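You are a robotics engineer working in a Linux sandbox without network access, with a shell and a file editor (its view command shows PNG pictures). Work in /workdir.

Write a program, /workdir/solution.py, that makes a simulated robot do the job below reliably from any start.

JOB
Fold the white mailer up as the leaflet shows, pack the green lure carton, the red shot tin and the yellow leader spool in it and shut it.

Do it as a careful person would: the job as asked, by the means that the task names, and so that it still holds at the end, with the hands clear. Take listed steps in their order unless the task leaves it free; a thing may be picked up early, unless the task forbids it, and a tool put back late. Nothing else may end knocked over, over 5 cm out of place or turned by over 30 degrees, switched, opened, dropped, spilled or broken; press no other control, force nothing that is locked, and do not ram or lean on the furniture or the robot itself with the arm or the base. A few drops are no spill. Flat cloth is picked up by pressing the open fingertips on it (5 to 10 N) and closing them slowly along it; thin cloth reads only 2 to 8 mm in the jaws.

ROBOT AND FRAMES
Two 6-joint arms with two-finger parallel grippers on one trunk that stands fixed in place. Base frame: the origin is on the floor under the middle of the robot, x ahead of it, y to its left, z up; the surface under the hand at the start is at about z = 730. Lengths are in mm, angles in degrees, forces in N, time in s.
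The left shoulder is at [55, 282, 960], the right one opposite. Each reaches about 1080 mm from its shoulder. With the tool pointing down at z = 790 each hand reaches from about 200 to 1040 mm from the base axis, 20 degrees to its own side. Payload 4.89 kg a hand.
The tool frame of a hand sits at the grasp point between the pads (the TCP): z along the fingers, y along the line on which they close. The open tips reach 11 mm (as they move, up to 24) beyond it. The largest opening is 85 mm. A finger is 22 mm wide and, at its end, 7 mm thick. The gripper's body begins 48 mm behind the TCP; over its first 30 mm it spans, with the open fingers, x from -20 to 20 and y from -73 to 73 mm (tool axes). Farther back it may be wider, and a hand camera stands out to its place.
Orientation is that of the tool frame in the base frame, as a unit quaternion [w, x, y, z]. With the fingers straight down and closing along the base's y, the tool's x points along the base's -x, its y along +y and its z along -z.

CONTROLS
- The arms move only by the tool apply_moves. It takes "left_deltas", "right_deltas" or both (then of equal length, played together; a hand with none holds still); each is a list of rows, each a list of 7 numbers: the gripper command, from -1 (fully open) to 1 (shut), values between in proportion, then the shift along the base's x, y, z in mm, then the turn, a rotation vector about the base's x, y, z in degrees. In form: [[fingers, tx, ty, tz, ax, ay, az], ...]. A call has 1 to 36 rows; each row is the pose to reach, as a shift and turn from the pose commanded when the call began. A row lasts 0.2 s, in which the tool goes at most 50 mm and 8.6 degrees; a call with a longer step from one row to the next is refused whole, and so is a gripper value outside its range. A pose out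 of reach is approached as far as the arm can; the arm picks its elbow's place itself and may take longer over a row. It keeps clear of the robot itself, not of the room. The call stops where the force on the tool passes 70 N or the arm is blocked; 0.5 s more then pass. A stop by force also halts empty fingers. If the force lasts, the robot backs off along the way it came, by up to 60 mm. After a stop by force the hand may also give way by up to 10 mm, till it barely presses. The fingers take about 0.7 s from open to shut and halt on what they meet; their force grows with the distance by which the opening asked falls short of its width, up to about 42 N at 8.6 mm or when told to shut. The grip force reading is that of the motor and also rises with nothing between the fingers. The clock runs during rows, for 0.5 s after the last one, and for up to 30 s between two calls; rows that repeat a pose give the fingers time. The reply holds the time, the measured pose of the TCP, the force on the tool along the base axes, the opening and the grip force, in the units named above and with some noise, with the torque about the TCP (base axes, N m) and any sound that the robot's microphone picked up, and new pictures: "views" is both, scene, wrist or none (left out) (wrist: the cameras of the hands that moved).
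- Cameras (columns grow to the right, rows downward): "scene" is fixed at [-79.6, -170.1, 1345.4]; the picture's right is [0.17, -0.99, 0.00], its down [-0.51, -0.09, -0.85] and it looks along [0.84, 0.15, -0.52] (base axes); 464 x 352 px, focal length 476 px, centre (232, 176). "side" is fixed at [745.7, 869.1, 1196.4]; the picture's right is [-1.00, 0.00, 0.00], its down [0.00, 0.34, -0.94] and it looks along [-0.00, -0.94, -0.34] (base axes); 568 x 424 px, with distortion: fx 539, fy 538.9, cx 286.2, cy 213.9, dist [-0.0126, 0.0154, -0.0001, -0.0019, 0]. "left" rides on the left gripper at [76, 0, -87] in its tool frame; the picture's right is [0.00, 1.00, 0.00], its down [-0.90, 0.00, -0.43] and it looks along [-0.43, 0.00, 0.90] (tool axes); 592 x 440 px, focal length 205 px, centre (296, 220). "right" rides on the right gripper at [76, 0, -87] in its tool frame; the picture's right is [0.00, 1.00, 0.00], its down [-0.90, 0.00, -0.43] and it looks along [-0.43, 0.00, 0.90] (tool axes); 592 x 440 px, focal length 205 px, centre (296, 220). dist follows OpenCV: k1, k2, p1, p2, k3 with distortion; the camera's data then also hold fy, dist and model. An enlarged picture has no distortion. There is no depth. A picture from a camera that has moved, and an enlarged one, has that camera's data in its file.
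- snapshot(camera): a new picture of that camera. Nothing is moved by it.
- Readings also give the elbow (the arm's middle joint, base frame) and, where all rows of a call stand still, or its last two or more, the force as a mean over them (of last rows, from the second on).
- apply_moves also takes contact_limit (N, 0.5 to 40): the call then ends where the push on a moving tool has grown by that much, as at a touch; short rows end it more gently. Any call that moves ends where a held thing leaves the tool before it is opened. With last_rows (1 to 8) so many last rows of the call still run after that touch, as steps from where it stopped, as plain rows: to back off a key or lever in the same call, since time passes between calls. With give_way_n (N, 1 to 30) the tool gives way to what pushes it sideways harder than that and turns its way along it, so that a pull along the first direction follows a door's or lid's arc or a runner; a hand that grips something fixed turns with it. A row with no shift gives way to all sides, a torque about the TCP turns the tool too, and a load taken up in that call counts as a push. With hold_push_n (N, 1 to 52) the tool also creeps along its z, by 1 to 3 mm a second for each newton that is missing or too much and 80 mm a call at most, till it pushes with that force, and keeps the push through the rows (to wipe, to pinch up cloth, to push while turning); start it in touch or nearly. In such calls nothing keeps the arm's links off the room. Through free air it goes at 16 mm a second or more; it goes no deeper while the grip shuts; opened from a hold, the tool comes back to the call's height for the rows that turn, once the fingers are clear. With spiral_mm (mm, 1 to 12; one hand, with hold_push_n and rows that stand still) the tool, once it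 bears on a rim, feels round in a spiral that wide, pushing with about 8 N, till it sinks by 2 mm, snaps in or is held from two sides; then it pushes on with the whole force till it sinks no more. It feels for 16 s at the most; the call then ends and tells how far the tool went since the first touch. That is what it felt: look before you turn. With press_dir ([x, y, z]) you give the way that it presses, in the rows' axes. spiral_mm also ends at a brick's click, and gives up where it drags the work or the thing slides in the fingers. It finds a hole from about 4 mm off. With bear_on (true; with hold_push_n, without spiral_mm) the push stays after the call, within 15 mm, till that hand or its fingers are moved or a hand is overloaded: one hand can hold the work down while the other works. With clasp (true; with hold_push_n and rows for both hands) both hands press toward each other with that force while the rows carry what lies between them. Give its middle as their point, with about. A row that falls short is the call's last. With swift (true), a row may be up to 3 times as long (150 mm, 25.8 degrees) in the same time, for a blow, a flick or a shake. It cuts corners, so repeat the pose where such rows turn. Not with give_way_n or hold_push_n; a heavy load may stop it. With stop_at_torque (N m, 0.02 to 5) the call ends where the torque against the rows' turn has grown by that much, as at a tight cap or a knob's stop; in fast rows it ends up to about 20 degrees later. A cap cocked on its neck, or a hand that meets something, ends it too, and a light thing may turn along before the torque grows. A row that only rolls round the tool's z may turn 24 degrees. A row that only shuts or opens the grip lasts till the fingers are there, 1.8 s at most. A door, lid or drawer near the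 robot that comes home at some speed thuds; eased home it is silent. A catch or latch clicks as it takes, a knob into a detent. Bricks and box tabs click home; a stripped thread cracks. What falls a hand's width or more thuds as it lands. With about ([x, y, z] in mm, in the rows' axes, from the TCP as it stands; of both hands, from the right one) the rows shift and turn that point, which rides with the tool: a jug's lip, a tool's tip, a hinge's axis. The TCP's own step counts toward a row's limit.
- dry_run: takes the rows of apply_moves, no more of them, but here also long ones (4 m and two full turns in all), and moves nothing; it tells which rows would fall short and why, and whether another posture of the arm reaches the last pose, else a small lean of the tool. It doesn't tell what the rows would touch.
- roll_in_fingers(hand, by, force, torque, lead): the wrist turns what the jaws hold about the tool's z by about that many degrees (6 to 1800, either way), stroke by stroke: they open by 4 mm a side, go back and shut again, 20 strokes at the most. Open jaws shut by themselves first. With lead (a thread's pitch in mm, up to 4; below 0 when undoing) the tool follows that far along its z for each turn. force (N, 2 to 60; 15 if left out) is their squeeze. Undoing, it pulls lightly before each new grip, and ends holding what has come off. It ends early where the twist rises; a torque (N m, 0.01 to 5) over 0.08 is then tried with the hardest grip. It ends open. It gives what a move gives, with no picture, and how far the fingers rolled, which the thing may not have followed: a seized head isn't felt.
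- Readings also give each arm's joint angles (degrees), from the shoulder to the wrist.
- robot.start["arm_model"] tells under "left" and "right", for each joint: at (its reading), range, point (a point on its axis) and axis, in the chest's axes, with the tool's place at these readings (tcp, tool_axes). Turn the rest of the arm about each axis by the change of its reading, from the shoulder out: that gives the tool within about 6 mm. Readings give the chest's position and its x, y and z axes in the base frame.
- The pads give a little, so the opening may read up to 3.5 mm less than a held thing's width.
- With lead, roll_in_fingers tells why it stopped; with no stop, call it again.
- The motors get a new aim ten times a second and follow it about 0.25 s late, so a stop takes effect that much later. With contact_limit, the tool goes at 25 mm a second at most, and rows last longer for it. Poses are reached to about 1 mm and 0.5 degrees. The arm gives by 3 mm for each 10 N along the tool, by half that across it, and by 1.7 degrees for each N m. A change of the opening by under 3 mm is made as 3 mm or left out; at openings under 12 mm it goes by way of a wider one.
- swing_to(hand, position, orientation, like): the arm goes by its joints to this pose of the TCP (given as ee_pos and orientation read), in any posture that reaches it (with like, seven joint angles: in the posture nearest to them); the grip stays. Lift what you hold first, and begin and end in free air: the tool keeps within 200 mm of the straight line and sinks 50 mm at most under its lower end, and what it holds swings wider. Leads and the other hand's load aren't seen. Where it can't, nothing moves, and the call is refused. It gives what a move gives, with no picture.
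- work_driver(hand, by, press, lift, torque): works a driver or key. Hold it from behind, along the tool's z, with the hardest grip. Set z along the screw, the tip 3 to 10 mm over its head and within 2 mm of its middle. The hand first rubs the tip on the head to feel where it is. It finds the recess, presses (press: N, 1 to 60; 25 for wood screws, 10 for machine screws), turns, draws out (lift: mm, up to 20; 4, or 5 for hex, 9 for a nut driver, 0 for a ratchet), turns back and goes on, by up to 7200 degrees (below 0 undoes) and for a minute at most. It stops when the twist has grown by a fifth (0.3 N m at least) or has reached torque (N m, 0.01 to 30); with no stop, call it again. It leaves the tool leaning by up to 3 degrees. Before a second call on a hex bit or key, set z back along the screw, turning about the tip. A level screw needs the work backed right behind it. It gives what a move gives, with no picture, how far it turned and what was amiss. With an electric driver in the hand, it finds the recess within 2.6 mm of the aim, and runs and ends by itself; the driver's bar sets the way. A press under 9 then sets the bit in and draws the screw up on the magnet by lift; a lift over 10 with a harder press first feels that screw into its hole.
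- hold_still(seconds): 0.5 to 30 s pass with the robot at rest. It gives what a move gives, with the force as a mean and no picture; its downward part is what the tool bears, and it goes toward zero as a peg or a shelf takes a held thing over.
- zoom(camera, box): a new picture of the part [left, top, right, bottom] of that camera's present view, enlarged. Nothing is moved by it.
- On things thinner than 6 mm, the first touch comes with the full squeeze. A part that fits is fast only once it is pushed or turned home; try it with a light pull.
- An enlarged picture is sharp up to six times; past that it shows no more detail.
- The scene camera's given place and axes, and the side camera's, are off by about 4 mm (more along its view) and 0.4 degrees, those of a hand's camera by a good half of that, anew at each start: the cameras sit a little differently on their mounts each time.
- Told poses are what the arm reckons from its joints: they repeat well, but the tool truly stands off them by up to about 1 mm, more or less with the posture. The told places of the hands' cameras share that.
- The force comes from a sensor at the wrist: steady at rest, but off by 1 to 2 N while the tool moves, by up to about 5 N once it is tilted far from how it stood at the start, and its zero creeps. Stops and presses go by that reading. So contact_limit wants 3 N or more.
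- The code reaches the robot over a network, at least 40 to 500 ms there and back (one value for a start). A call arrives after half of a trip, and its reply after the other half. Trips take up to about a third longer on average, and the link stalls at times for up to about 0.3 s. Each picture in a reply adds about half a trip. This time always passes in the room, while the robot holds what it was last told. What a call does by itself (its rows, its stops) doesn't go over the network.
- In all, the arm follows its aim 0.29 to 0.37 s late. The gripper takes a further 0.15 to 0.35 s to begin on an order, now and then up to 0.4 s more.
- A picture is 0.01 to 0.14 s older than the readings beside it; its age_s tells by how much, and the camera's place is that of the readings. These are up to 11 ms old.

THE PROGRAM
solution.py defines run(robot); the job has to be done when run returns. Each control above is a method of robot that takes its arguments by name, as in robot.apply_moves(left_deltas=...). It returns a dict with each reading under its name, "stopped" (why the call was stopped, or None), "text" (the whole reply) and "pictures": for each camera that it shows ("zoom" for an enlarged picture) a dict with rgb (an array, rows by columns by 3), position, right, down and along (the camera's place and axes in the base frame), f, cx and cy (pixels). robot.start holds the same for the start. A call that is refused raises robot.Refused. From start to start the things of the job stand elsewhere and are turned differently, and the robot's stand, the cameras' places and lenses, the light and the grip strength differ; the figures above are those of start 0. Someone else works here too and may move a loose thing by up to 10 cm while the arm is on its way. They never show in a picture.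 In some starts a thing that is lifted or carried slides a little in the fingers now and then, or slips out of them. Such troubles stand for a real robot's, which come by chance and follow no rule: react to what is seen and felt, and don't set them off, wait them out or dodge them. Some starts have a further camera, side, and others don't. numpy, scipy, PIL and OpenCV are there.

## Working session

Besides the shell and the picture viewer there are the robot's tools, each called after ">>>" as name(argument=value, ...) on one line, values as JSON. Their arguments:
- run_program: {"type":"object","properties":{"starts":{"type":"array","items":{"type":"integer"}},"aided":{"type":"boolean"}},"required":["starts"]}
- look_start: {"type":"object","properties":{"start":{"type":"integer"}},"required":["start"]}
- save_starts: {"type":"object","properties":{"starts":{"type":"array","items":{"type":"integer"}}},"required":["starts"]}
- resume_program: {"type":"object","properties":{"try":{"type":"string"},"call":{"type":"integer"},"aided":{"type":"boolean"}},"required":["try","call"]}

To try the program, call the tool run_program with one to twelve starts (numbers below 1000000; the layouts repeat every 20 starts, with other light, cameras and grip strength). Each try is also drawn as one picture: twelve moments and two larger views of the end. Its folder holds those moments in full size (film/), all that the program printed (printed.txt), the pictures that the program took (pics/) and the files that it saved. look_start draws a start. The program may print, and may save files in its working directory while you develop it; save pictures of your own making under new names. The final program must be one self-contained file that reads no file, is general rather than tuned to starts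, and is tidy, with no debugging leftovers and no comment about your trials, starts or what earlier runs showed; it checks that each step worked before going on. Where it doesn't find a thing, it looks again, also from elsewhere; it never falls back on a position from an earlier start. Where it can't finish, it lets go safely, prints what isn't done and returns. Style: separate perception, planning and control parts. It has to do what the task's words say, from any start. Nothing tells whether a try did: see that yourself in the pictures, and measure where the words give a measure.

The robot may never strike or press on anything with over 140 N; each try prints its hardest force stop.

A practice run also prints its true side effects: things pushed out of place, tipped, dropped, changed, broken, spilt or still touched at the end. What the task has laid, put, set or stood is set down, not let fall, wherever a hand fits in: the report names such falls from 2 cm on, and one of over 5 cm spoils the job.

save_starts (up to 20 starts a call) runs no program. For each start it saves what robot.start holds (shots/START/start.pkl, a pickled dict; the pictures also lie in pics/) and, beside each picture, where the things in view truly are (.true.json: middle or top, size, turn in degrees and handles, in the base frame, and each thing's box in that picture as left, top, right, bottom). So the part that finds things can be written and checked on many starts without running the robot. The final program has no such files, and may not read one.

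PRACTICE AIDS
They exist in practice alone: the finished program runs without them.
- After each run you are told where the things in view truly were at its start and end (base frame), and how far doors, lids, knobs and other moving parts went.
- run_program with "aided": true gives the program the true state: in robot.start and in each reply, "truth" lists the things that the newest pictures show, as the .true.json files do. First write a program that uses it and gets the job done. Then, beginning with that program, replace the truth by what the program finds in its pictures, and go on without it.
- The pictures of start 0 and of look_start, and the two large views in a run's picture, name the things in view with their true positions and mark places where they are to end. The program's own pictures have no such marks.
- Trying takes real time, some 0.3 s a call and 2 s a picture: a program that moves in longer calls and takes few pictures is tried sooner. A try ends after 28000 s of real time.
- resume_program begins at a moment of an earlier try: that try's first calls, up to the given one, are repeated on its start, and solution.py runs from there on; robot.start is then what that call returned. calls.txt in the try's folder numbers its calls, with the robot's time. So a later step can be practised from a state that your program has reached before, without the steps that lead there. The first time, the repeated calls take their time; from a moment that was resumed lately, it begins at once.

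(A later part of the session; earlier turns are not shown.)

View /workdir/tmp/scenes.png

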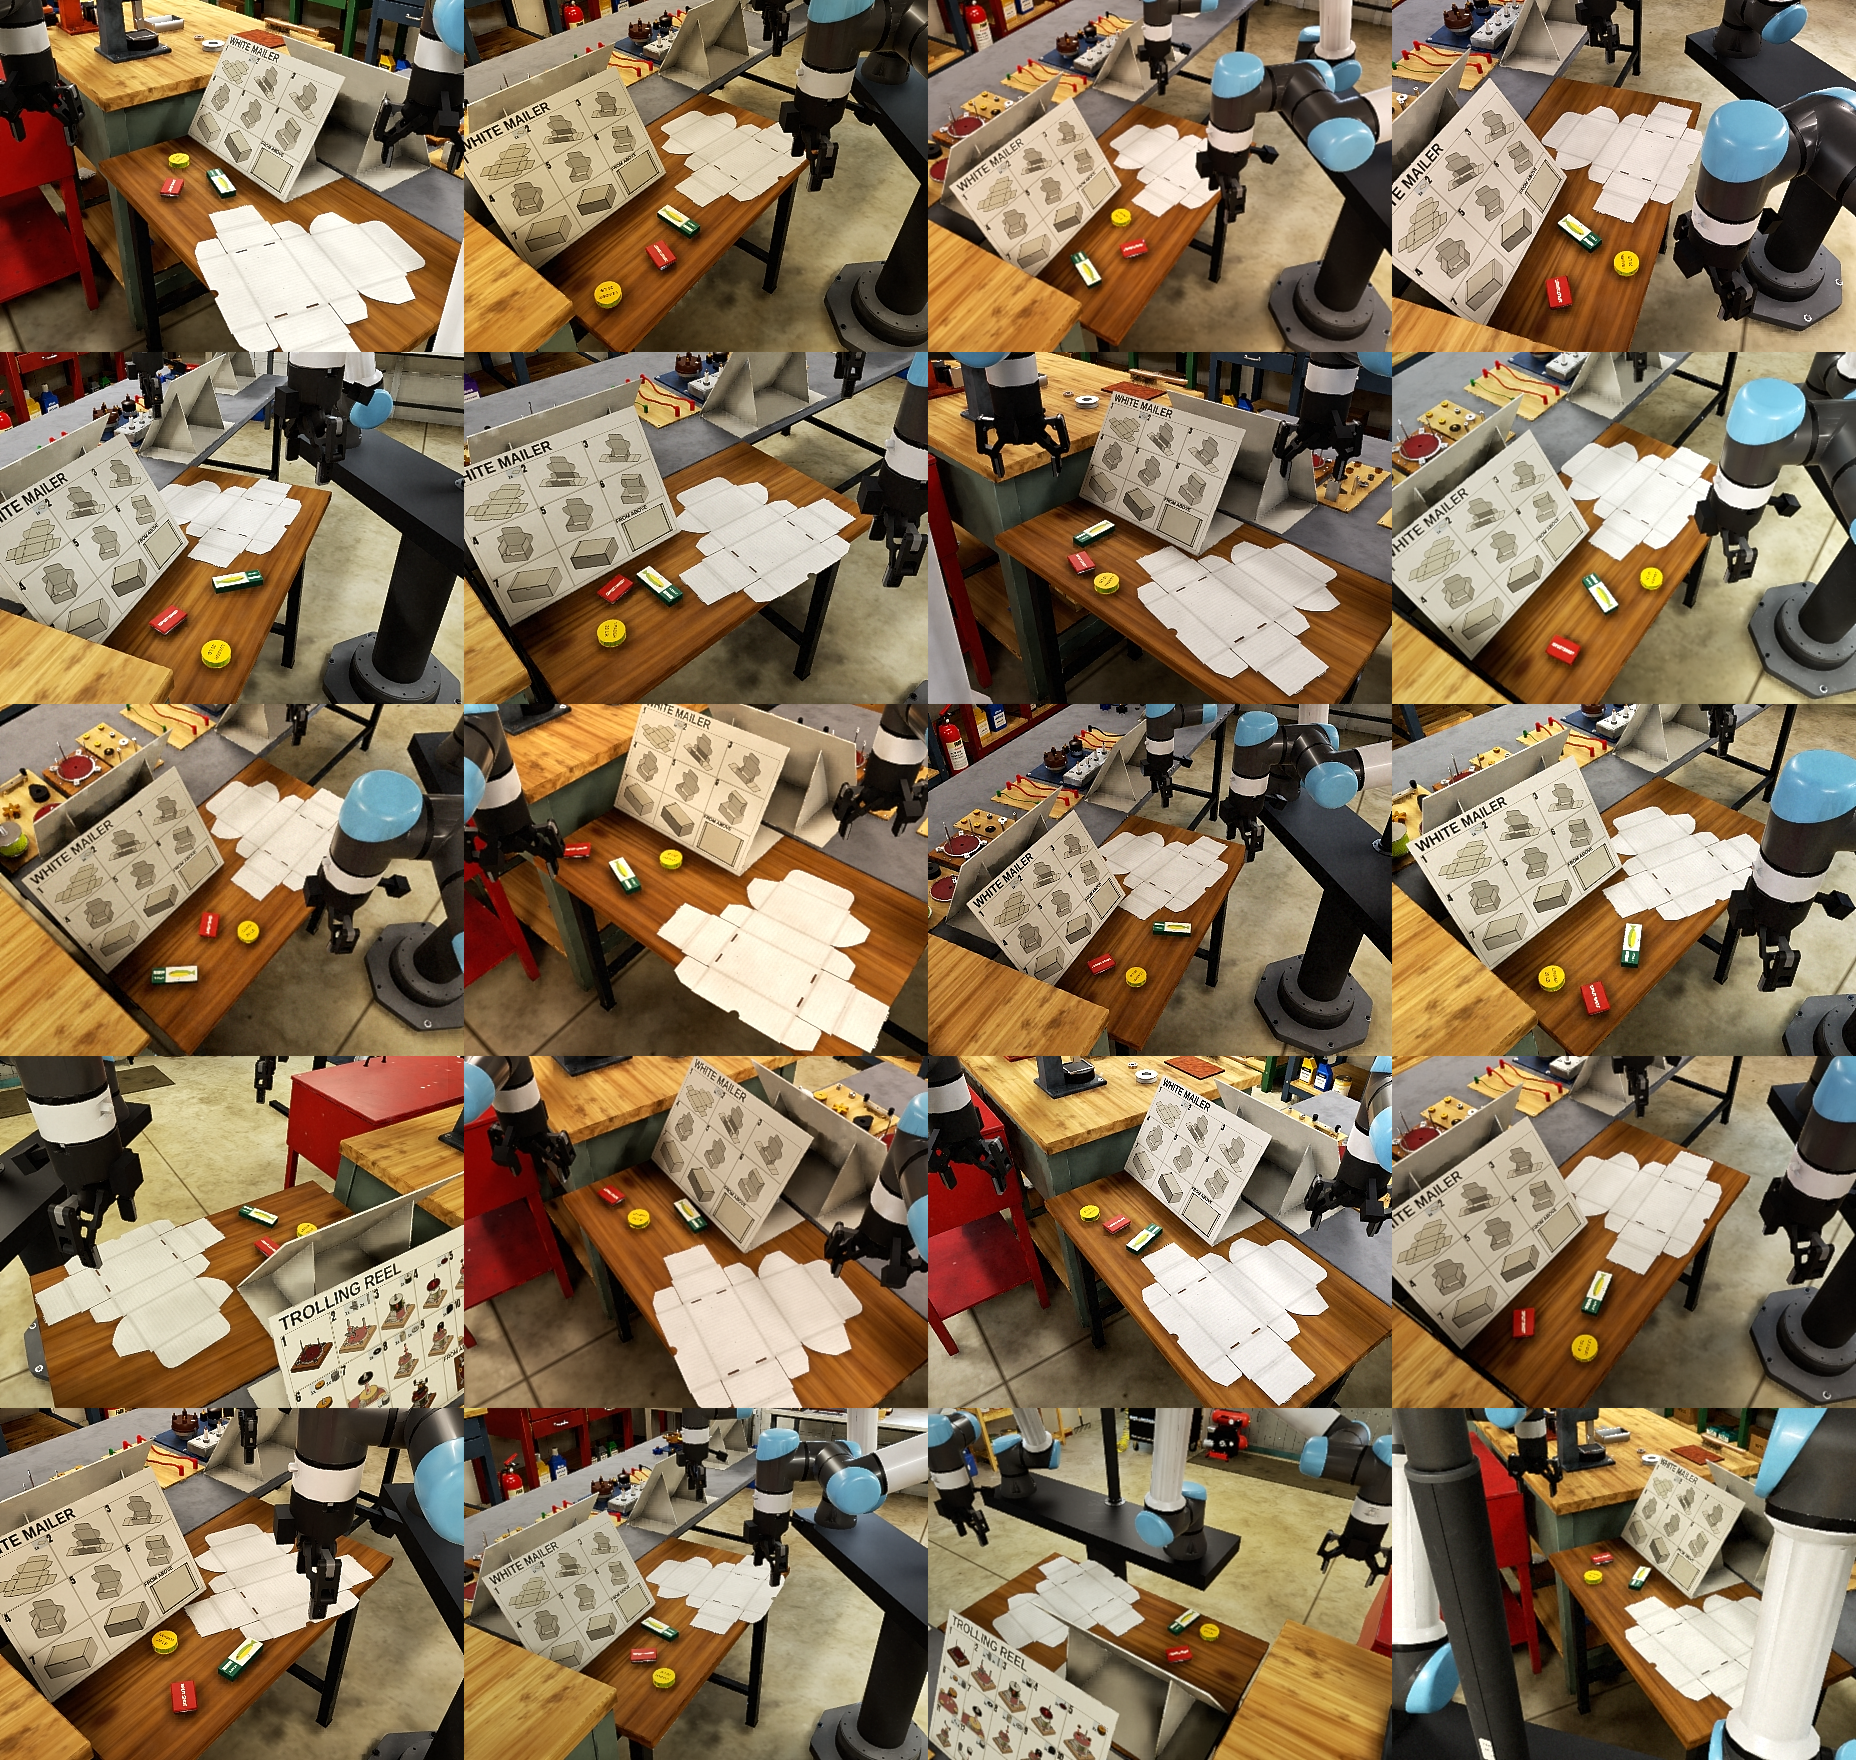

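```bash
cd /workdir; cat > solution.py <<'E'
import numpy as np
from PIL import Image
def run(robot):
    for t in robot.start.get('truth',[]): print(t)
    r=robot.zoom(camera='scene', box=[20,110,215,300])
    print(r['text'])
    r=robot.zoom(camera='scene', box=[20,110,120,210])
    r=robot.zoom(camera='scene', box=[70,110,170,210])
    r=robot.zoom(camera='scene', box=[110,90,210,190])
    r=robot.zoom(camera='scene', box=[0,150,100,250])
    r=robot.zoom(camera='scene', box=[70,150,170,250])
    r=robot.zoom(camera='scene', box=[120,130,220,230])
    r=robot.zoom(camera='side', box=[0,100,284,340])
E
```

```text
(no output)
```

>>> run_program(starts=[5], aided=true)

```text
start 5: the program ran to its end; ended at 2 s after 8 calls; force stops 0; side effects: none; picture: runs/002_start5/film.png
truly, at the start (base frame, mm): white mailer middle [672.0, -99.0, 731.0], turned -139.0 degrees; green lure carton middle [911.0, 47.0, 738.0], turned -42.0 degrees; white mailer inside top [674.0, -102.0, 733.0], turned -139.0 degrees; red shot tin middle [997.0, 63.0, 738.0], turned -123.0 degrees; yellow leader spool middle [983.0, 170.0, 738.0], turned 99.0 degrees; white mailer right wall top middle [550.0, -203.0, 731.0], turned to 0.0 degrees (shut 90.0, open 0.0); white mailer right outer wall middle [577.0, -180.0, 731.0], turned to -0.0 degrees (shut 90.0, open 0.0); white mailer right inner wall middle [524.0, -226.0, 731.0], turned to 0.0 degrees (shut 90.0, open 0.0); white mailer right back ear middle [641.0, -240.0, 731.0], turned to 0.0 degrees (shut 90.0, open 0.0); white mailer left front ear middle [702.0, 42.0, 731.0], turned to -0.0 degrees (shut 90.0, open 0.0); white mailer right front ear middle [528.0, -108.0, 731.0], turned to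 -0.0 degrees (shut 90.0, open 0.0); white mailer front wall middle [615.0, -32.0, 731.0], turned to -0.0 degrees (shut 90.0, open 0.0); white mailer right lid wing middle [706.0, -300.0, 731.0], turned to 0.0 degrees (shut 90.0, open 0.0); white mailer back wall middle [729.0, -166.0, 731.0], turned to -0.0 degrees (shut 90.0, open 0.0); white mailer lid middle [785.0, -231.0, 731.0], turned to -0.0 degrees (shut 90.0, open 0.0); white mailer left outer wall middle [767.0, -18.0, 731.0], turned to -0.0 degrees (shut 90.0, open 0.0)
truly, at the end (base frame, mm): white mailer middle [672.0, -99.0, 731.0], turned -139.0 degrees; green lure carton middle [911.0, 47.0, 738.0], turned -42.0 degrees; white mailer inside top [674.0, -102.0, 733.0], turned -139.0 degrees; red shot tin middle [997.0, 63.0, 738.0], turned -123.0 degrees; yellow leader spool middle [983.0, 170.0, 738.0], turned 99.0 degrees; white mailer right wall top middle [550.0, -203.0, 731.0], turned to 0.0 degrees (shut 90.0, open 0.0); white mailer right outer wall middle [577.0, -180.0, 731.0], turned to -0.0 degrees (shut 90.0, open 0.0); white mailer right inner wall middle [524.0, -226.0, 731.0], turned to 0.0 degrees (shut 90.0, open 0.0); white mailer right back ear middle [641.0, -240.0, 731.0], turned to 0.0 degrees (shut 90.0, open 0.0); white mailer left front ear middle [702.0, 42.0, 731.0], turned to -0.0 degrees (shut 90.0, open 0.0); white mailer right front ear middle [528.0, -108.0, 731.0], turned to -0.0 degrees (shut 90.0, open 0.0); white mailer front wall middle [615.0, -32.0, 731.0], turned to -0.0 degrees (shut 90.0, open 0.0); white mailer right lid wing middle [706.0, -300.0, 731.0], turned to 0.0 degrees (shut 90.0, open 0.0); white mailer back wall middle [729.0, -166.0, 731.0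], turned to -0.0 degrees (shut 90.0, open 0.0); white mailer lid middle [785.0, -231.0, 731.0], turned to -0.0 degrees (shut 90.0, open 0.0); white mailer left outer wall middle [767.0, -18.0, 731.0], turned to -0.0 degrees (shut 90.0, open 0.0)
truly, parts that move: white mailer right wall top turns from 90 (shut) to 0 (open) degrees: 0 at the start, 0 to 0 on the way, 0 at the end; white mailer right outer wall turns from 90 (shut) to 0 (open) degrees: -0 at the start, -0 to -0 on the way, -0 at the end; white mailer right inner wall turns from 90 (shut) to 0 (open) degrees: 0 at the start, 0 to 0 on the way, 0 at the end; white mailer right back ear turns from 90 (shut) to 0 (open) degrees: 0 at the start, 0 to 0 on the way, 0 at the end; white mailer left front ear turns from 90 (shut) to 0 (open) degrees: -0 at the start, -0 to -0 on the way, -0 at the end; white mailer right front ear turns from 90 (shut) to 0 (open) degrees: -0 at the start, -0 to -0 on the way, -0 at the end; white mailer front wall turns from 90 (shut) to 0 (open) degrees: -0 at the start, -0 to -0 on the way, -0 at the end; white mailer right lid wing turns from 90 (shut) to 0 (open) degrees: 0 at the start, 0 to 0 on the way, 0 at the end
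lt': 0, 'foot_top_z': [730.0, 746.0]}
{'name': 'yellow leader spool', 'centre': [983.0, 170.0, 738.0], 'size': [52.0, 52.0, 16.0], 'yaw': 99.0, 'tilt': 0, 'foot_top_z': [730.0, 746.0]}
{'name': 'white mailer right wall top', 'centre': [550.0, -203.0, 731.0], 'moves': 'turns', 'axis': [-0.65, 0.76, 0.0], 'pivot': [553.0, -201.0, 731.0], 'now': 0.0, 'shut_open': [90.0, 0.0]}
{'name': 'white mailer right outer wall', 'centre': [577.0, -180.0, 731.0], 'moves': 'turns', 'axis': [-0.65, 0.76, 0.0], 'pivot': [601.0, -160.0, 731.0], 'now': -0.0, 'shut_open': [90.0, 0.0]}
{'name': 'white mailer right inner wall', 'centre': [524.0, -226.0, 731.0], 'handles': [[507.0, -241.0, 731.0]], 'moves': 'turns', 'axis': [-0.65, 0.76, 0.0], 'pivot': [548.0, -205.0, 731.0], 'now': 0.0, 'shut_open': [90.0, 0.0]}
{'name': 'white mailer right back ear', 'centre': [641.0, -240.0, 731.0], 'handles': [[624.0, -249.0, 731.0]], 'moves': 'turns', 'axis': [-0.65, 0.76, 0.0], 'pivot': [661.0, -225.0, 731.0], 'now': 0.0, 'shut_open': [90.0, 0.0]}
{'name': 'white mailer left front ear', 'centre': [702.0, 42.0, 731.0], 'handles': [[720.0, 51.0, 731.0]], 'moves': 'turns', 'axis': [0.65, -0.76, 0.0], 'pivot': [682.0, 27.0, 731.0], 'now': -0.0, 'shut_open': [90.0, 0.0]}
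{'name': 'white mailer right front ear', 'centre': [528.0, -108.0, 731.0], 'handles': [[516.0, -124.0, 731.0]], 'moves': 'turns', 'axis': [-0.65, 0.76, 0.0], 'pivot': [546.0, -90.0, 731.0], 'now': -0.0, 'shut_open': [90.0, 0.0]}
{'name': 'white mailer front wall', 'centre': [615.0, -32.0, 731.0], 'moves': 'turns', 'axis': [0.76, 0.65, 0.0], 'pivot': [635.0, -56.0, 731.0], 'now': -0.0, 'shut_open': [90.0, 0.0]}
{'name': 'white mailer right lid wing', 'centre': [706.0, -300.0, 731.0], 'handles': [[696.0, -324.0, 731.0]], 'moves': 'turns', 'axis': [-0.65, 0.76, 0.0], 'pivot': [722.0, -284.0, 731.0], 'now': 0.0, 'shut_open': [90.0, 0.0]}
{'name': 'white mailer back wall', 'centre': [729.0, -166.0, 731.0], 'moves': 'turns', 'axis': [-0.76, -0.65, 0.0], 'pivot': [709.0, -142.0, 731.0], 'now': -0.0, 'shut_open': [90.0, 0.0]}
{'name': 'white mailer lid', 'centre': [785.0, -231.0, 731.0], 'moves': 'turns', 'axis': [-0.76, -0.65, 0.0], 'pivot': [750.0, -190.0, 731.0], 'now': -0.0, 'shut_open': [90.0, 0.0]}
{'name': 'white mailer left outer wall', 'centre': [767.0, -18.0, 731.0], 'moves': 'turns', 'axis': [0.65, -0.76, 0.0], 'pivot': [742.0, -38.0, 731.0], 'now': -0.0, 'shut_open': [90.0, 0.0]}
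1.85 times; it has an f, cx and cy of its own
```

```bash
cd /workdir; ls -R runs/002_start5; cat runs/002_start5/calls.txt; cat runs/002_start5/printed.txt | head -8
```

```text
runs/002_start5:
calls.txt
film
film.png
pics
printed.txt
solution.py

runs/002_start5/film:
00_0s.png
01_0s.png
02_0s.png
03_0s.png
04_0s.png
05_0s.png
06_2s.png
07_2s.png
08_2s.png
09_2s.png
10_2s.png
11_2s.png

runs/002_start5/pics:
000_left.json
000_left.png
000_right.json
000_right.png
000_scene.json
000_scene.png
000_side.json
000_side.png
001_zoom.json
001_zoom.png
002_zoom.json
002_zoom.png
003_zoom.json
003_zoom.png
004_zoom.json
004_zoom.png
005_zoom.json
005_zoom.png
006_zoom.json
006_zoom.png
007_zoom.json
007_zoom.png
008_zoom.json
008_zoom.png
1 0.1 s zoom
2 0.4 s zoom
3 0.7 s zoom
4 1.1 s zoom
5 1.4 s zoom
6 1.6 s zoom
7 1.9 s zoom
8 2.2 s zoom
{'name': 'white mailer', 'centre': [672.0, -99.0, 731.0], 'size': [186.0, 113.0, 3.0], 'yaw': -139.0, 'tilt': 0, 'foot_top_z': [730.0, 733.0]}
{'name': 'green lure carton', 'centre': [911.0, 47.0, 738.0], 'size': [105.0, 36.0, 17.0], 'yaw': -42.0, 'tilt': 0, 'foot_top_z': [730.0, 747.0]}
{'name': 'white mailer inside', 'top': [674.0, -102.0, 733.0], 'size': [142.0, 86.0], 'yaw': -139.0}
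{'name': 'red shot tin', 'centre': [997.0, 63.0, 738.0], 'size': [64.0, 44.0, 16.0], 'yaw': -123.0, 'tilt': 0, 'foot_top_z': [730.0, 746.0]}
{'name': 'yellow leader spool', 'centre': [983.0, 170.0, 738.0], 'size': [52.0, 52.0, 16.0], 'yaw': 99.0, 'tilt': 0, 'foot_top_z': [730.0, 746.0]}
{'name': 'white mailer right wall top', 'centre': [550.0, -203.0, 731.0], 'moves': 'turns', 'axis': [-0.65, 0.76, 0.0], 'pivot': [553.0, -201.0, 731.0], 'now': 0.0, 'shut_open': [90.0, 0.0]}
{'name': 'white mailer right outer wall', 'centre': [577.0, -180.0, 731.0], 'moves': 'turns', 'axis': [-0.65, 0.76, 0.0], 'pivot': [601.0, -160.0, 731.0], 'now': -0.0, 'shut_open': [90.0, 0.0]}
{'name': 'white mailer right inner wall', 'centre': [524.0, -226.0, 731.0], 'handles': [[507.0, -241.0, 731.0]], 'moves': 'turns', 'axis': [-0.65, 0.76, 0.0], 'pivot': [548.0, -205.0, 731.0], 'now': 0.0, 'shut_open': [90.0, 0.0]}
```

View /workdir/runs/002_start5/pics/001_zoom.png

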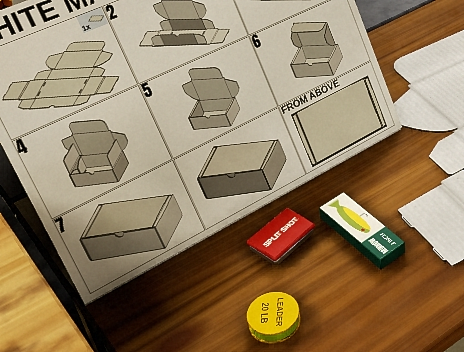

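View /workdir/runs/002_start5/pics/002_zoom.png

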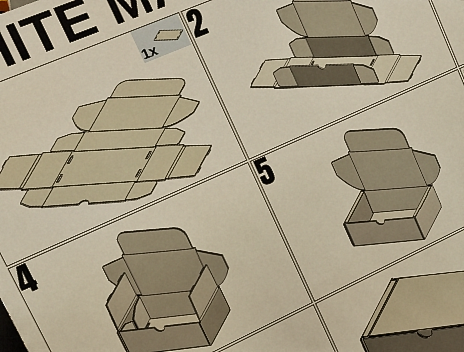

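View /workdir/runs/002_start5/film.png

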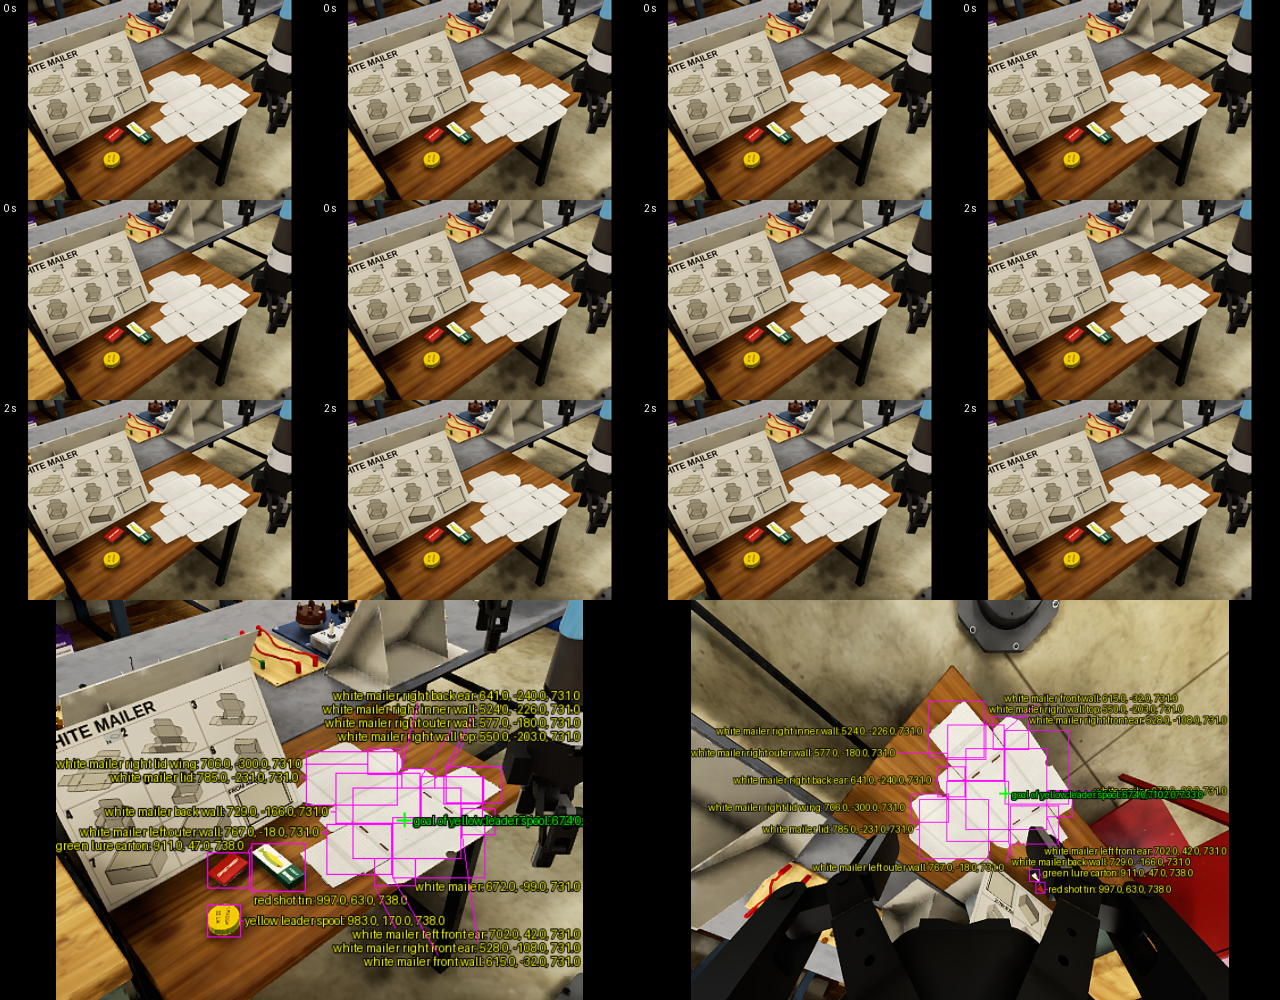

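```bash
cd /workdir; cat > solution.py <<'E'
import numpy as np
from PIL import Image
def run(robot):
    ims=[]
    cs=[(203,80),(238,90),(274,100),(193,113),(227,124),(262,134),(183,147),(215,160),(250,172)]
    for (x,y) in cs:
        r=robot.zoom(camera='scene', box=[x-26,y-20,x+26,y+20])
        ims.append(Image.fromarray(r['pictures']['zoom']['rgb']))
    w,h=ims[0].size
    W=Image.new('RGB',(w*3,h*3))
    for i,im in enumerate(ims): W.paste(im,(w*(i%3),h*(i//3)))
    W.save('leaflet.png')
    # right hand above blank
    s=robot.start
    p=np.array(s['right_ee_pos']); tgt=np.array([560,-90,930.])
    n=10
    r=robot.apply_moves(right_deltas=[[1,*((tgt-p)*(i+1)/n),0,0,0] for i in range(n)],left_deltas=[[1,0,10*(i+1),0,0,0,0] for i in range(n)],views='both')
    print(r['text'])
    for box in ([150,0,450,220],[150,100,450,320],[200,60,320,150],[280,60,400,150],[200,150,320,240],[280,150,400,240]):
        r=robot.zoom(camera='right', box=box)
E
```

```text
(no output)
```

>>> run_program(starts=[6], aided=true)

```text
start 6: the program ran to its end; ended at 16 s after 16 calls; force stops 0; side effects: none; picture: runs/003_start6/film.png
truly, at the start (base frame, mm): white mailer middle [536.0, -49.0, 731.0], turned -147.0 degrees; green lure carton middle [803.0, 215.0, 738.0], turned -46.0 degrees; white mailer inside top [538.0, -52.0, 733.0], turned -147.0 degrees; red shot tin middle [685.0, 237.0, 738.0], turned -153.0 degrees; yellow leader spool middle [613.0, 178.0, 738.0], turned 153.0 degrees; white mailer lid middle [631.0, -195.0, 731.0], turned to -0.0 degrees (shut 90.0, open 0.0); white mailer right lid wing middle [543.0, -253.0, 731.0], turned to 0.0 degrees (shut 90.0, open 0.0); white mailer back wall middle [584.0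, -123.0, 731.0], turned to -0.0 degrees (shut 90.0, open 0.0); white mailer right back ear middle [487.0, -184.0, 731.0], turned to 0.0 degrees (shut 90.0, open 0.0); white mailer tuck flap middle [677.0, -265.0, 731.0], turned to -0.0 degrees (shut 90.0, open 0.0); white mailer left lid wing middle [720.0, -138.0, 731.0], turned to 0.0 degrees (shut 90.0, open 0.0); white mailer right outer wall middle [431.0, -117.0, 731.0], turned to -0.0 degrees (shut 90.0, open 0.0); white mailer left back ear middle [680.0, -59.0, 731.0], turned to 0.0 degrees (shut 90.0, open 0.0); white mailer right wall top middle [402.0, -136.0, 731.0], turned to 0.0 degrees (shut 90.0, open 0.0); white mailer right inner wall middle [374.0, -155.0, 731.0], turned to 0.0 degrees (shut 90.0, open 0.0); white mailer left outer wall middle [641.0, 19.0, 731.0], turned to -0.0 degrees (shut 90.0, open 0.0)
truly, at the end (base frame, mm): white mailer middle [536.0, -49.0, 731.0], turned -147.0 degrees; green lure carton middle [803.0, 215.0, 738.0], turned -46.0 degrees; white mailer inside top [538.0, -52.0, 733.0], turned -147.0 degrees; red shot tin middle [685.0, 237.0, 738.0], turned -153.0 degrees; yellow leader spool middle [613.0, 178.0, 738.0], turned 153.0 degrees; white mailer back wall middle [584.0, -123.0, 731.0], turned to -0.0 degrees (shut 90.0, open 0.0); white mailer right back ear middle [487.0, -184.0, 731.0], turned to 0.0 degrees (shut 90.0, open 0.0); white mailer left back ear middle [680.0, -59.0, 731.0], turned to 0.0 degrees (shut 90.0, open 0.0); white mailer lid middle [631.0, -195.0, 731.0], turned to -0.0 degrees (shut 90.0, open 0.0); white mailer right outer wall middle [431.0, -117.0, 731.0], turned to -0.0 degrees (shut 90.0, open 0.0); white mailer front wall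 middle [488.0, 24.0, 731.0], turned to 0.0 degrees (shut 90.0, open 0.0); white mailer left outer wall middle [641.0, 19.0, 731.0], turned to -0.0 degrees (shut 90.0, open 0.0); white mailer right lid wing middle [543.0, -253.0, 731.0], turned to 0.0 degrees (shut 90.0, open 0.0); white mailer right wall top middle [402.0, -136.0, 731.0], turned to 0.0 degrees (shut 90.0, open 0.0); white mailer left lid wing middle [720.0, -138.0, 731.0], turned to 0.0 degrees (shut 90.0, open 0.0); white mailer left wall top middle [670.0, 38.0, 731.0], turned to 0.0 degrees (shut 90.0, open 0.0)
truly, parts that move: white mailer lid turns from 90 (shut) to 0 (open) degrees: -0 at the start, -0 to -0 on the way, -0 at the end; white mailer right lid wing turns from 90 (shut) to 0 (open) degrees: 0 at the start, 0 to 0 on the way, 0 at the end; white mailer back wall turns from 90 (shut) to 0 (open) degrees: -0 at the start, -0 to -0 on the way, -0 at the end; white mailer right back ear turns from 90 (shut) to 0 (open) degrees: 0 at the start, 0 to 0 on the way, 0 at the end; white mailer tuck flap turns from 90 (shut) to 0 (open) degrees: -0 at the start, -0 to -0 on the way, -0 at the end; white mailer left lid wing turns from 90 (shut) to 0 (open) degrees: 0 at the start, 0 to 0 on the way, 0 at the end; white mailer right outer wall turns from 90 (shut) to 0 (open) degrees: -0 at the start, -0 to -0 on the way, -0 at the end; white mailer left back ear turns from 90 (shut) to 0 (open) degrees: 0 at the start, 0 to 0 on the way, 0 at the end
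time_s: 10.4
left_ee_pos: [577.5, 393.2, 1021.7]
left_orientation: [0.001, 0.001, 1.0, -0.003]
left_wrist_force: [0.7, -0.1, 0.2]
left_ft_torque: [0.05, 0.09, 0.01]
left_grip_width: 0.0
left_gripper_force: 25.6
left_joint angles: [-12.2, 3.7, 0.0, 104.2, 107.9, 89.7, -12.2]
left_elbow: [88.1, 418.9, 1383.8]
right_ee_pos: [559.3, -90.0, 930.2]
right_orientation: [-0.001, 0.001, 1.0, 0.001]
right_wrist_force: [0.3, -0.4, 0.0]
right_ft_torque: [0.07, 0.02, 0.01]
right_grip_width: 0.0
right_gripper_force: 21.8
right_joint angles: [20.4, 19.2, 0.0, 99.5, 118.7, 89.8, 20.6]
right_elbow: [189.0, -364.0, 1361.0]
left joints allow a turn about the tool's z of: [160.0, -180.0]
right joints allow a turn about the tool's z of: [150.0, -190.0]
chest position: [-0.1, 0.0, 960.0]
chest axes: [[1.0, 0.0001, 0.0], [-0.0001, 1.0, -0.0001], [0.0, 0.0001, 1.0]]
```

View /workdir/runs/003_start6/leaflet.png

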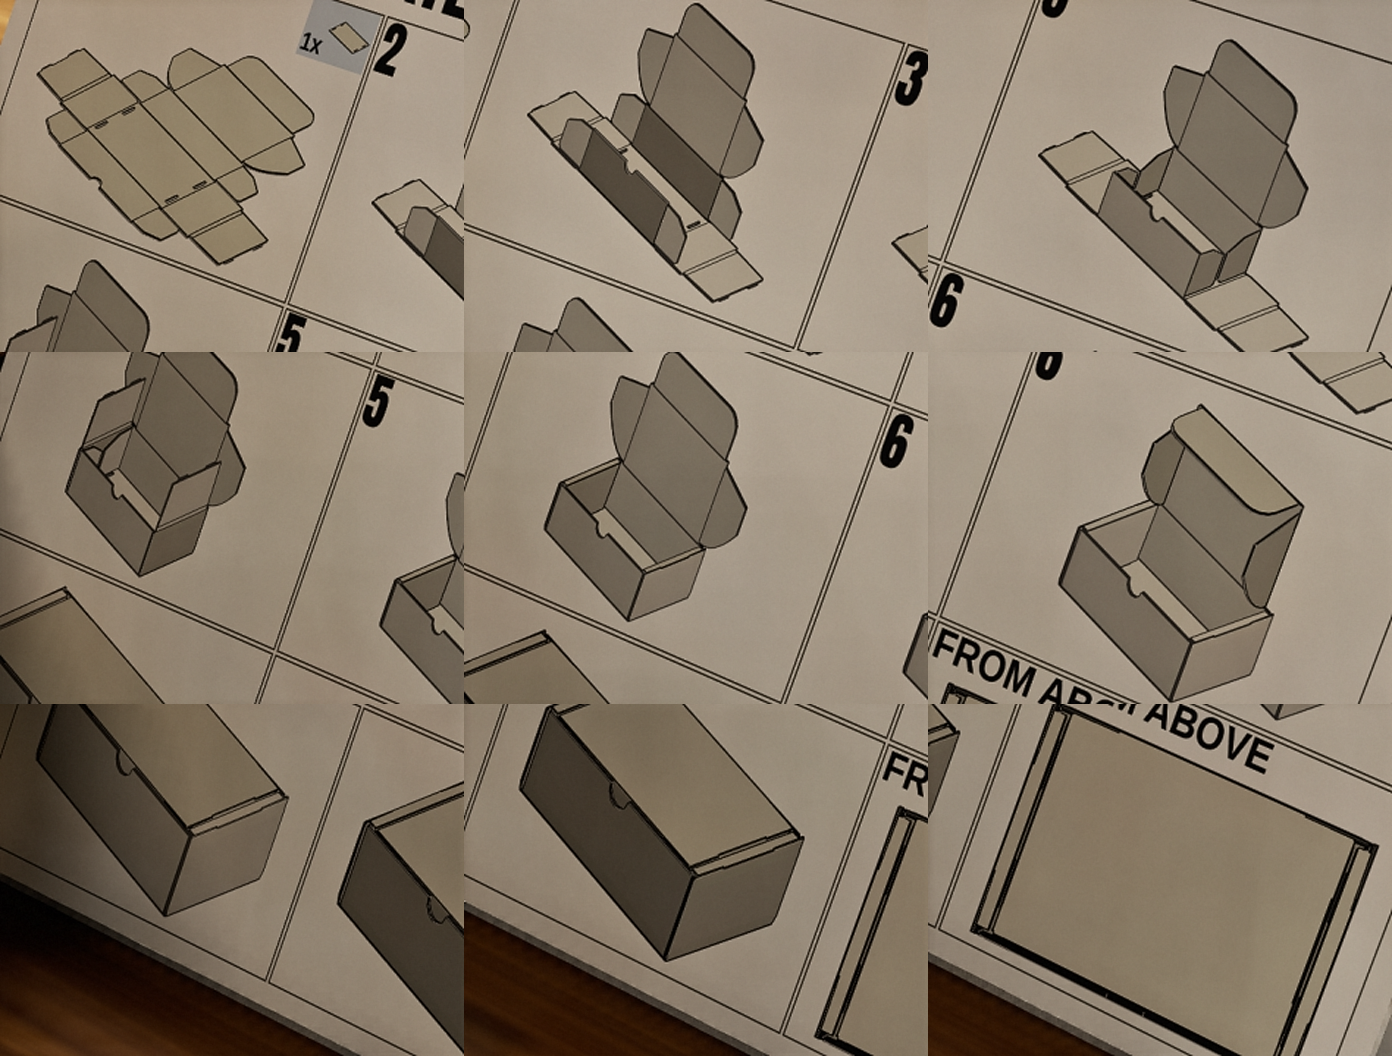

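```bash
cd /workdir; ls runs/003_start6/ runs/003_start6/pics; cat runs/003_start6/calls.txt
```

```text
runs/003_start6/:
calls.txt
film
film.png
leaflet.png
pics
printed.txt
solution.py

runs/003_start6/pics:
000_left.json
000_left.png
000_right.json
000_right.png
000_scene.json
000_scene.png
000_side.json
000_side.png
001_zoom.json
001_zoom.png
002_zoom.json
002_zoom.png
003_zoom.json
003_zoom.png
004_zoom.json
004_zoom.png
005_zoom.json
005_zoom.png
006_zoom.json
006_zoom.png
007_zoom.json
007_zoom.png
008_zoom.json
008_zoom.png
010_zoom.json
010_zoom.png
011_left.json
011_left.png
011_right.json
011_right.png
011_scene.json
011_scene.png
012_zoom.json
012_zoom.png
013_zoom.json
013_zoom.png
014_zoom.json
014_zoom.png
015_zoom.json
015_zoom.png
016_zoom.json
016_zoom.png
017_zoom.json
017_zoom.png
1 0.3 s zoom
2 1.0 s zoom
3 1.8 s zoom
4 2.5 s zoom
5 3.2 s zoom
6 3.9 s zoom
7 4.8 s zoom
8 5.5 s zoom
9 6.3 s zoom
10 10.4 s apply_moves
11 11.6 s zoom
12 12.4 s zoom
13 13.1 s zoom
14 13.8 s zoom
15 14.5 s zoom
16 15.2 s zoom
```

View /workdir/runs/003_start6/pics/011_right.png

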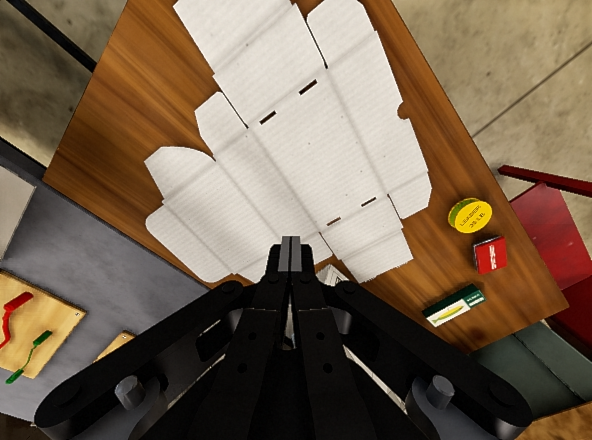

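View /workdir/runs/003_start6/pics/012_zoom.png

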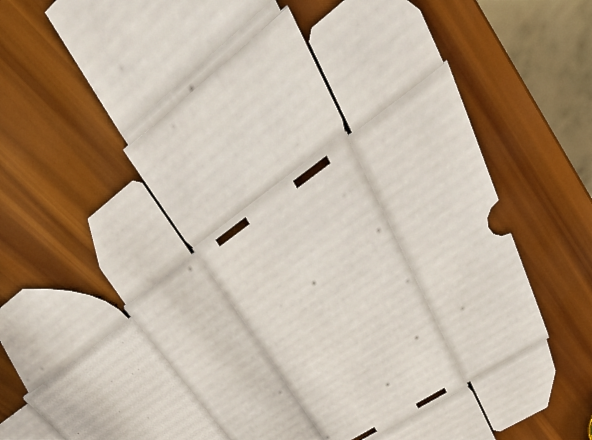

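View /workdir/runs/003_start6/pics/011_scene.png

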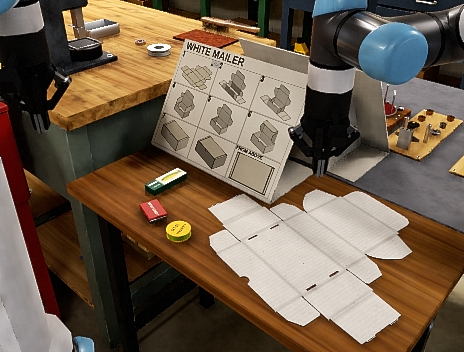

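```bash
cd /workdir; cat > tmp/common.py <<'E'
import pickle, json, numpy as np, cv2
from PIL import Image
def load_pic(path):
    c=json.load(open(path.replace('.png','.json')))
    c={k:(np.array(v) if isinstance(v,list) else v) for k,v in c.items()}
    c['rgb']=np.array(Image.open(path).convert('RGB'))
    return c
def project(c,P):
    d=P-c['position']
    z=d@c['along']; x=d@c['right']/z; y=d@c['down']/z
    if 'dist' in c:
        k1,k2,p1,p2,k3=c['dist']; r2=x*x+y*y; g=1+k1*r2+k2*r2*r2+k3*r2**3
        x,y=x*g+2*p1*x*y+p2*(r2+2*x*x), y*g+p1*(r2+2*y*y)+2*p2*x*y
    u=c['cx']+c['f']*x; v=c['cy']+c.get('fy',c['f'])*y
    u=np.where(z>1,u,-1e4)
    return u,v
def frame_from_truth(things):
    loc={'white mailer':(0,0),'white mailer lid':(0,174.5),'white mailer back wall':(0,88.3),'white mailer front wall':(0,-88.3),'white mailer tuck flap':(0,257.5),'white mailer right outer wall':(125,0),'white mailer left outer wall':(-125,0),'white mailer right inner wall':(194.5,0),'white mailer left inner wall':(-194.5,0),'white mailer right wall top':(160,0),'white mailer left wall top':(-160,0)}
    d={t['name']:t for t in things}
    A=np.array([loc[n] for n in loc if n in d]);B=np.array([d[n]['centre'][:2] for n in loc if n in d])
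    a=A-A.mean(0);b=B-B.mean(0)
    th=np.arctan2((a[:,0]*b[:,1]-a[:,1]*b[:,0]).sum(),(a*b).sum())
    R=np.array([[np.cos(th),-np.sin(th)],[np.sin(th),np.cos(th)]])
    return B.mean(0)-R@A.mean(0),th
def ortho(c,o,th,x0,x1,y0,y1,z,s):
    xs=x0+(np.arange(int((x1-x0)*s))+.5)/s; ys=y1-(np.arange(int((y1-y0)*s))+.5)/s
    X,Y=np.meshgrid(xs,ys)
    P=np.stack([o[0]+X*np.cos(th)-Y*np.sin(th),o[1]+X*np.sin(th)+Y*np.cos(th),np.full_like(X,z)],-1)
    u,v=project(c,P)
    return cv2.remap(c['rgb'],(u-.5).astype(np.float32),(v-.5).astype(np.float32),cv2.INTER_LINEAR)
def all_truth(i):
    d={}
    for cam in ('scene','right','left','side'):
        try:
            for t in json.load(open(f'/workdir/shots/{i}/pics/000_{cam}.true.json'))['things']: d[t['name']]=t
        except Exception as e: pass
    return list(d.values())
E
cat > tmp/o2.py <<'E'
import sys; sys.path.insert(0,'tmp')
from common import *
from collections import defaultdict
acc=defaultdict(list)
tiles=[]
for i in range(20):
    T=all_truth(i); o,th=frame_from_truth(T)
    R=np.array([[np.cos(th),-np.sin(th)],[np.sin(th),np.cos(th)]])
    for t in T:
        for k in ('centre','pivot','top'):
            if k in t: acc[t['name'],k].append(R.T@(np.array(t[k][:2])-o))
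        if 'handles' in t: acc[t['name'],'handle'].append(R.T@(np.array(t['handles'][0][:2])-o))
    lf=[t for t in T if t['name']=='leaflet']
    print(i,o.round(),np.degrees(th).round(1),'robot in mailer frame',(R.T@(-o)).round(), 'robot heading',(-np.degrees(th)).round(), [(t['name'][:3],(R.T@(np.array(t['centre'][:2])-o)).round().tolist(),round((t['yaw']-np.degrees(th))%180)) for t in T if t['name'][:3] in('gre','red','yel','lea') and t['name']!='red lead boot'])
    c=load_pic(f'shots/{i}/pics/000_right.png')
    im=ortho(c,o,th,-650,450,-300,500,731,0.4)
    c=load_pic(f'shots/{i}/pics/000_scene.png')
    im2=ortho(c,o,th,-650,450,-300,500,731,0.4)
    tiles.append(im2)
for k in sorted(acc):
    if 'mailer' in k[0]: print(k,len(acc[k]),np.mean(acc[k],0).round(1))
W=np.vstack([np.hstack(tiles[r*4:r*4+4]) for r in range(5)])
Image.fromarray(W).save('tmp/orthos.png')
E
python3 tmp/o2.py
```

```text
0 [ 574. -135.] -149.1 robot in mailer frame [ 423. -410.] robot heading 149.0 [('gre', [-325.0, 14.0], 1), ('red', [-346.0, -99.0], 151), ('yel', [-463.0, -49.0], 130)]
1 [ 588. -100.] -142.1 robot in mailer frame [ 402. -440.] robot heading 142.0 [('gre', [-301.0, -49.0], 94), ('red', [-396.0, -97.0], 78), ('yel', [-534.0, -99.0], 157)]
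2 [ 551. -189.] -143.8 robot in mailer frame [ 333. -478.] robot heading 144.0 [('gre', [-482.0, -27.0], 71), ('red', [-358.0, -76.0], 150), ('yel', [-295.0, 25.0], 88)]
3 [ 522. -180.] -141.5 robot in mailer frame [ 296. -466.] robot heading 141.0 [('gre', [-302.0, 45.0], 71), ('red', [-447.0, 15.0], 37), ('yel', [-332.0, -81.0], 29)]
4 [ 490. -194.] -138.3 robot in mailer frame [ 237. -471.] robot heading 138.0 [('gre', [-262.0, -97.0], 131), ('red', [-427.0, -28.0], 167), ('yel', [-460.0, -148.0], 5), ('lea', [-308.0, 376.0], 3)]
5 [672. -99.] -139.5 robot in mailer frame [ 446. -512.] robot heading 139.0 [('gre', [-277.0, 44.0], 97), ('red', [-352.0, 88.0], 16), ('yel', [-411.0, -2.0], 58)]
6 [536. -49.] -147.0 robot in mailer frame [ 423. -333.] robot heading 147.0 [('gre', [-368.0, -76.0], 101), ('red', [-281.0, -159.0], 174), ('yel', [-188.0, -148.0], 120)]
7 [ 621. -210.] -137.9 robot in mailer frame [ 321. -572.] robot heading 138.0 [('gre', [-328.0, -71.0], 70), ('red', [-483.0, -94.0], 101), ('yel', [-223.0, -143.0], 15)]
8 [ 605. -201.] -134.5 robot in mailer frame [ 281. -572.] robot heading 134.0 [('gre', [-515.0, -23.0], 133), ('red', [-366.0, 2.0], 32), ('yel', [-316.0, -84.0], 172)]
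9 [ 524. -110.] -128.9 robot in mailer frame [ 244. -476.] robot heading 129.0 [('gre', [-384.0, 39.0], 153), ('red', [-536.0, 39.0], 40), ('yel', [-329.0, 143.0], 10)]
10 [ 560. -176.] -147.7 robot in mailer frame [ 379. -448.] robot heading 148.0 [('gre', [-207.0, -137.0], 124), ('red', [-420.0, -71.0], 160), ('yel', [-395.0, -166.0], 2)]
11 [ 608. -209.] -154.9 robot in mailer frame [ 461. -447.] robot heading 155.0 [('gre', [-245.0, -131.0], 55), ('red', [-372.0, -208.0], 79), ('yel', [-428.0, -125.0], 76)]
12 [ 458. -162.] -127.1 robot in mailer frame [ 147. -463.] robot heading 127.0 [('gre', [-343.0, 40.0], 111), ('red', [-284.0, 151.0], 91), ('yel', [-404.0, 165.0], 11)]
13 [610. -49.] -145.6 robot in mailer frame [ 475. -385.] robot heading 146.0 [('gre', [-318.0, 57.0], 7), ('red', [-465.0, -100.0], 22), ('yel', [-359.0, -63.0], 52)]
14 [ 618. -161.] -134.5 robot in mailer frame [ 318. -553.] robot heading 134.0 [('gre', [-274.0, -5.0], 107), ('red', [-362.0, -34.0], 98), ('yel', [-444.0, -70.0], 105)]
15 [ 605. -158.] -128.5 robot in mailer frame [ 253. -572.] robot heading 128.0 [('gre', [-321.0, 17.0], 10), ('red', [-460.0, 115.0], 36), ('yel', [-446.0, -27.0], 16)]
16 [ 498. -184.] -157.8 robot in mailer frame [ 391. -359.] robot heading 158.0 [('gre', [-180.0, -143.0], 27), ('red', [-316.0, -180.0], 74), ('yel', [-300.0, -36.0], 123)]
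17 [ 523. -174.] -131.6 robot in mailer frame [ 218. -506.] robot heading 132.0 [('gre', [-285.0, 110.0], 77), ('red', [-398.0, 91.0], 121), ('yel', [-446.0, 8.0], 89)]
18 [362. 234.] -103.8 robot in mailer frame [ 314. -296.] robot heading 104.0 [('gre', [-316.0, -121.0], 93), ('red', [-390.0, -23.0], 59), ('yel', [-393.0, -144.0], 19)]
19 [ 545. -108.] -128.6 robot in mailer frame [ 256. -493.] robot heading 129.0 [('gre', [-315.0, 65.0], 126), ('red', [-473.0, 28.0], 81), ('yel', [-398.0, -48.0], 28)]
('white mailer', 'centre') 20 [0.1 0. ]
('white mailer back wall', 'centre') 20 [ 0.1 88.2]
('white mailer back wall', 'pivot') 20 [ 0.  56.4]
('white mailer front wall', 'centre') 5 [ -0.2 -87.8]
('white mailer front wall', 'pivot') 5 [  0.1 -56.3]
('white mailer inside', 'top') 20 [0.  3.9]
('white mailer left back ear', 'centre') 18 [-114.9   86.7]
('white mailer left back ear', 'handle') 18 [-134.3   82.8]
('white mailer left back ear', 'pivot') 18 [-90.   88.9]
('white mailer left front ear', 'centre') 3 [-114.7  -87. ]
('white mailer left front ear', 'handle') 3 [-134.1  -83. ]
('white mailer left front ear', 'pivot') 3 [-89.5 -88.9]
('white mailer left inner wall', 'centre') 4 [-1.939e+02  1.000e-01]
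('white mailer left inner wall', 'handle') 4 [-217.4    0.4]
('white mailer left inner wall', 'pivot') 4 [-163.2    0.3]
('white mailer left lid wing', 'centre') 17 [-105.2  174.8]
('white mailer left lid wing', 'handle') 17 [-127.9  186.3]
('white mailer left lid wing', 'pivot') 17 [-81.9 172.8]
('white mailer left outer wall', 'centre') 8 [-124.9    0.2]
('white mailer left outer wall', 'pivot') 8 [-93.1  -0.1]
('white mailer left wall top', 'centre') 3 [-159.8    0.3]
('white mailer left wall top', 'pivot') 3 [-1.566e+02  1.000e-01]
('white mailer lid', 'centre') 20 [ -0.  174.5]
('white mailer lid', 'pivot') 20 [1.000e-01 1.194e+02]
('white mailer right back ear', 'centre') 20 [115.   86.6]
('white mailer right back ear', 'handle') 20 [134.4  82.7]
('white mailer right back ear', 'pivot') 20 [89.9 88.7]
('white mailer right front ear', 'centre') 7 [115.1 -86.6]
('white mailer right front ear', 'handle') 7 [134.3 -82.7]
('white mailer right front ear', 'pivot') 7 [ 90.1 -88.6]
('white mailer right inner wall', 'centre') 15 [194.2  -0. ]
('white mailer right inner wall', 'handle') 15 [2.176e+02 1.000e-01]
('white mailer right inner wall', 'pivot') 15 [163.  -0.]
('white mailer right lid wing', 'centre') 20 [105.4 174.9]
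('white mailer right lid wing', 'handle') 20 [128.  186.1]
('white mailer right lid wing', 'pivot') 20 [ 82.1 172.8]
('white mailer right outer wall', 'centre') 20 [125.1  -0. ]
('white mailer right outer wall', 'pivot') 20 [93.3  0.2]
('white mailer right wall top', 'centre') 19 [1.599e+02 1.000e-01]
('white mailer right wall top', 'pivot') 19 [1.563e+02 1.000e-01]
('white mailer tuck flap', 'centre') 18 [ -0.  257.3]
('white mailer tuck flap', 'handle') 18 [1.000e-01 2.773e+02]
('white mailer tuck flap', 'pivot') 18 [ -0.  229.1]
```

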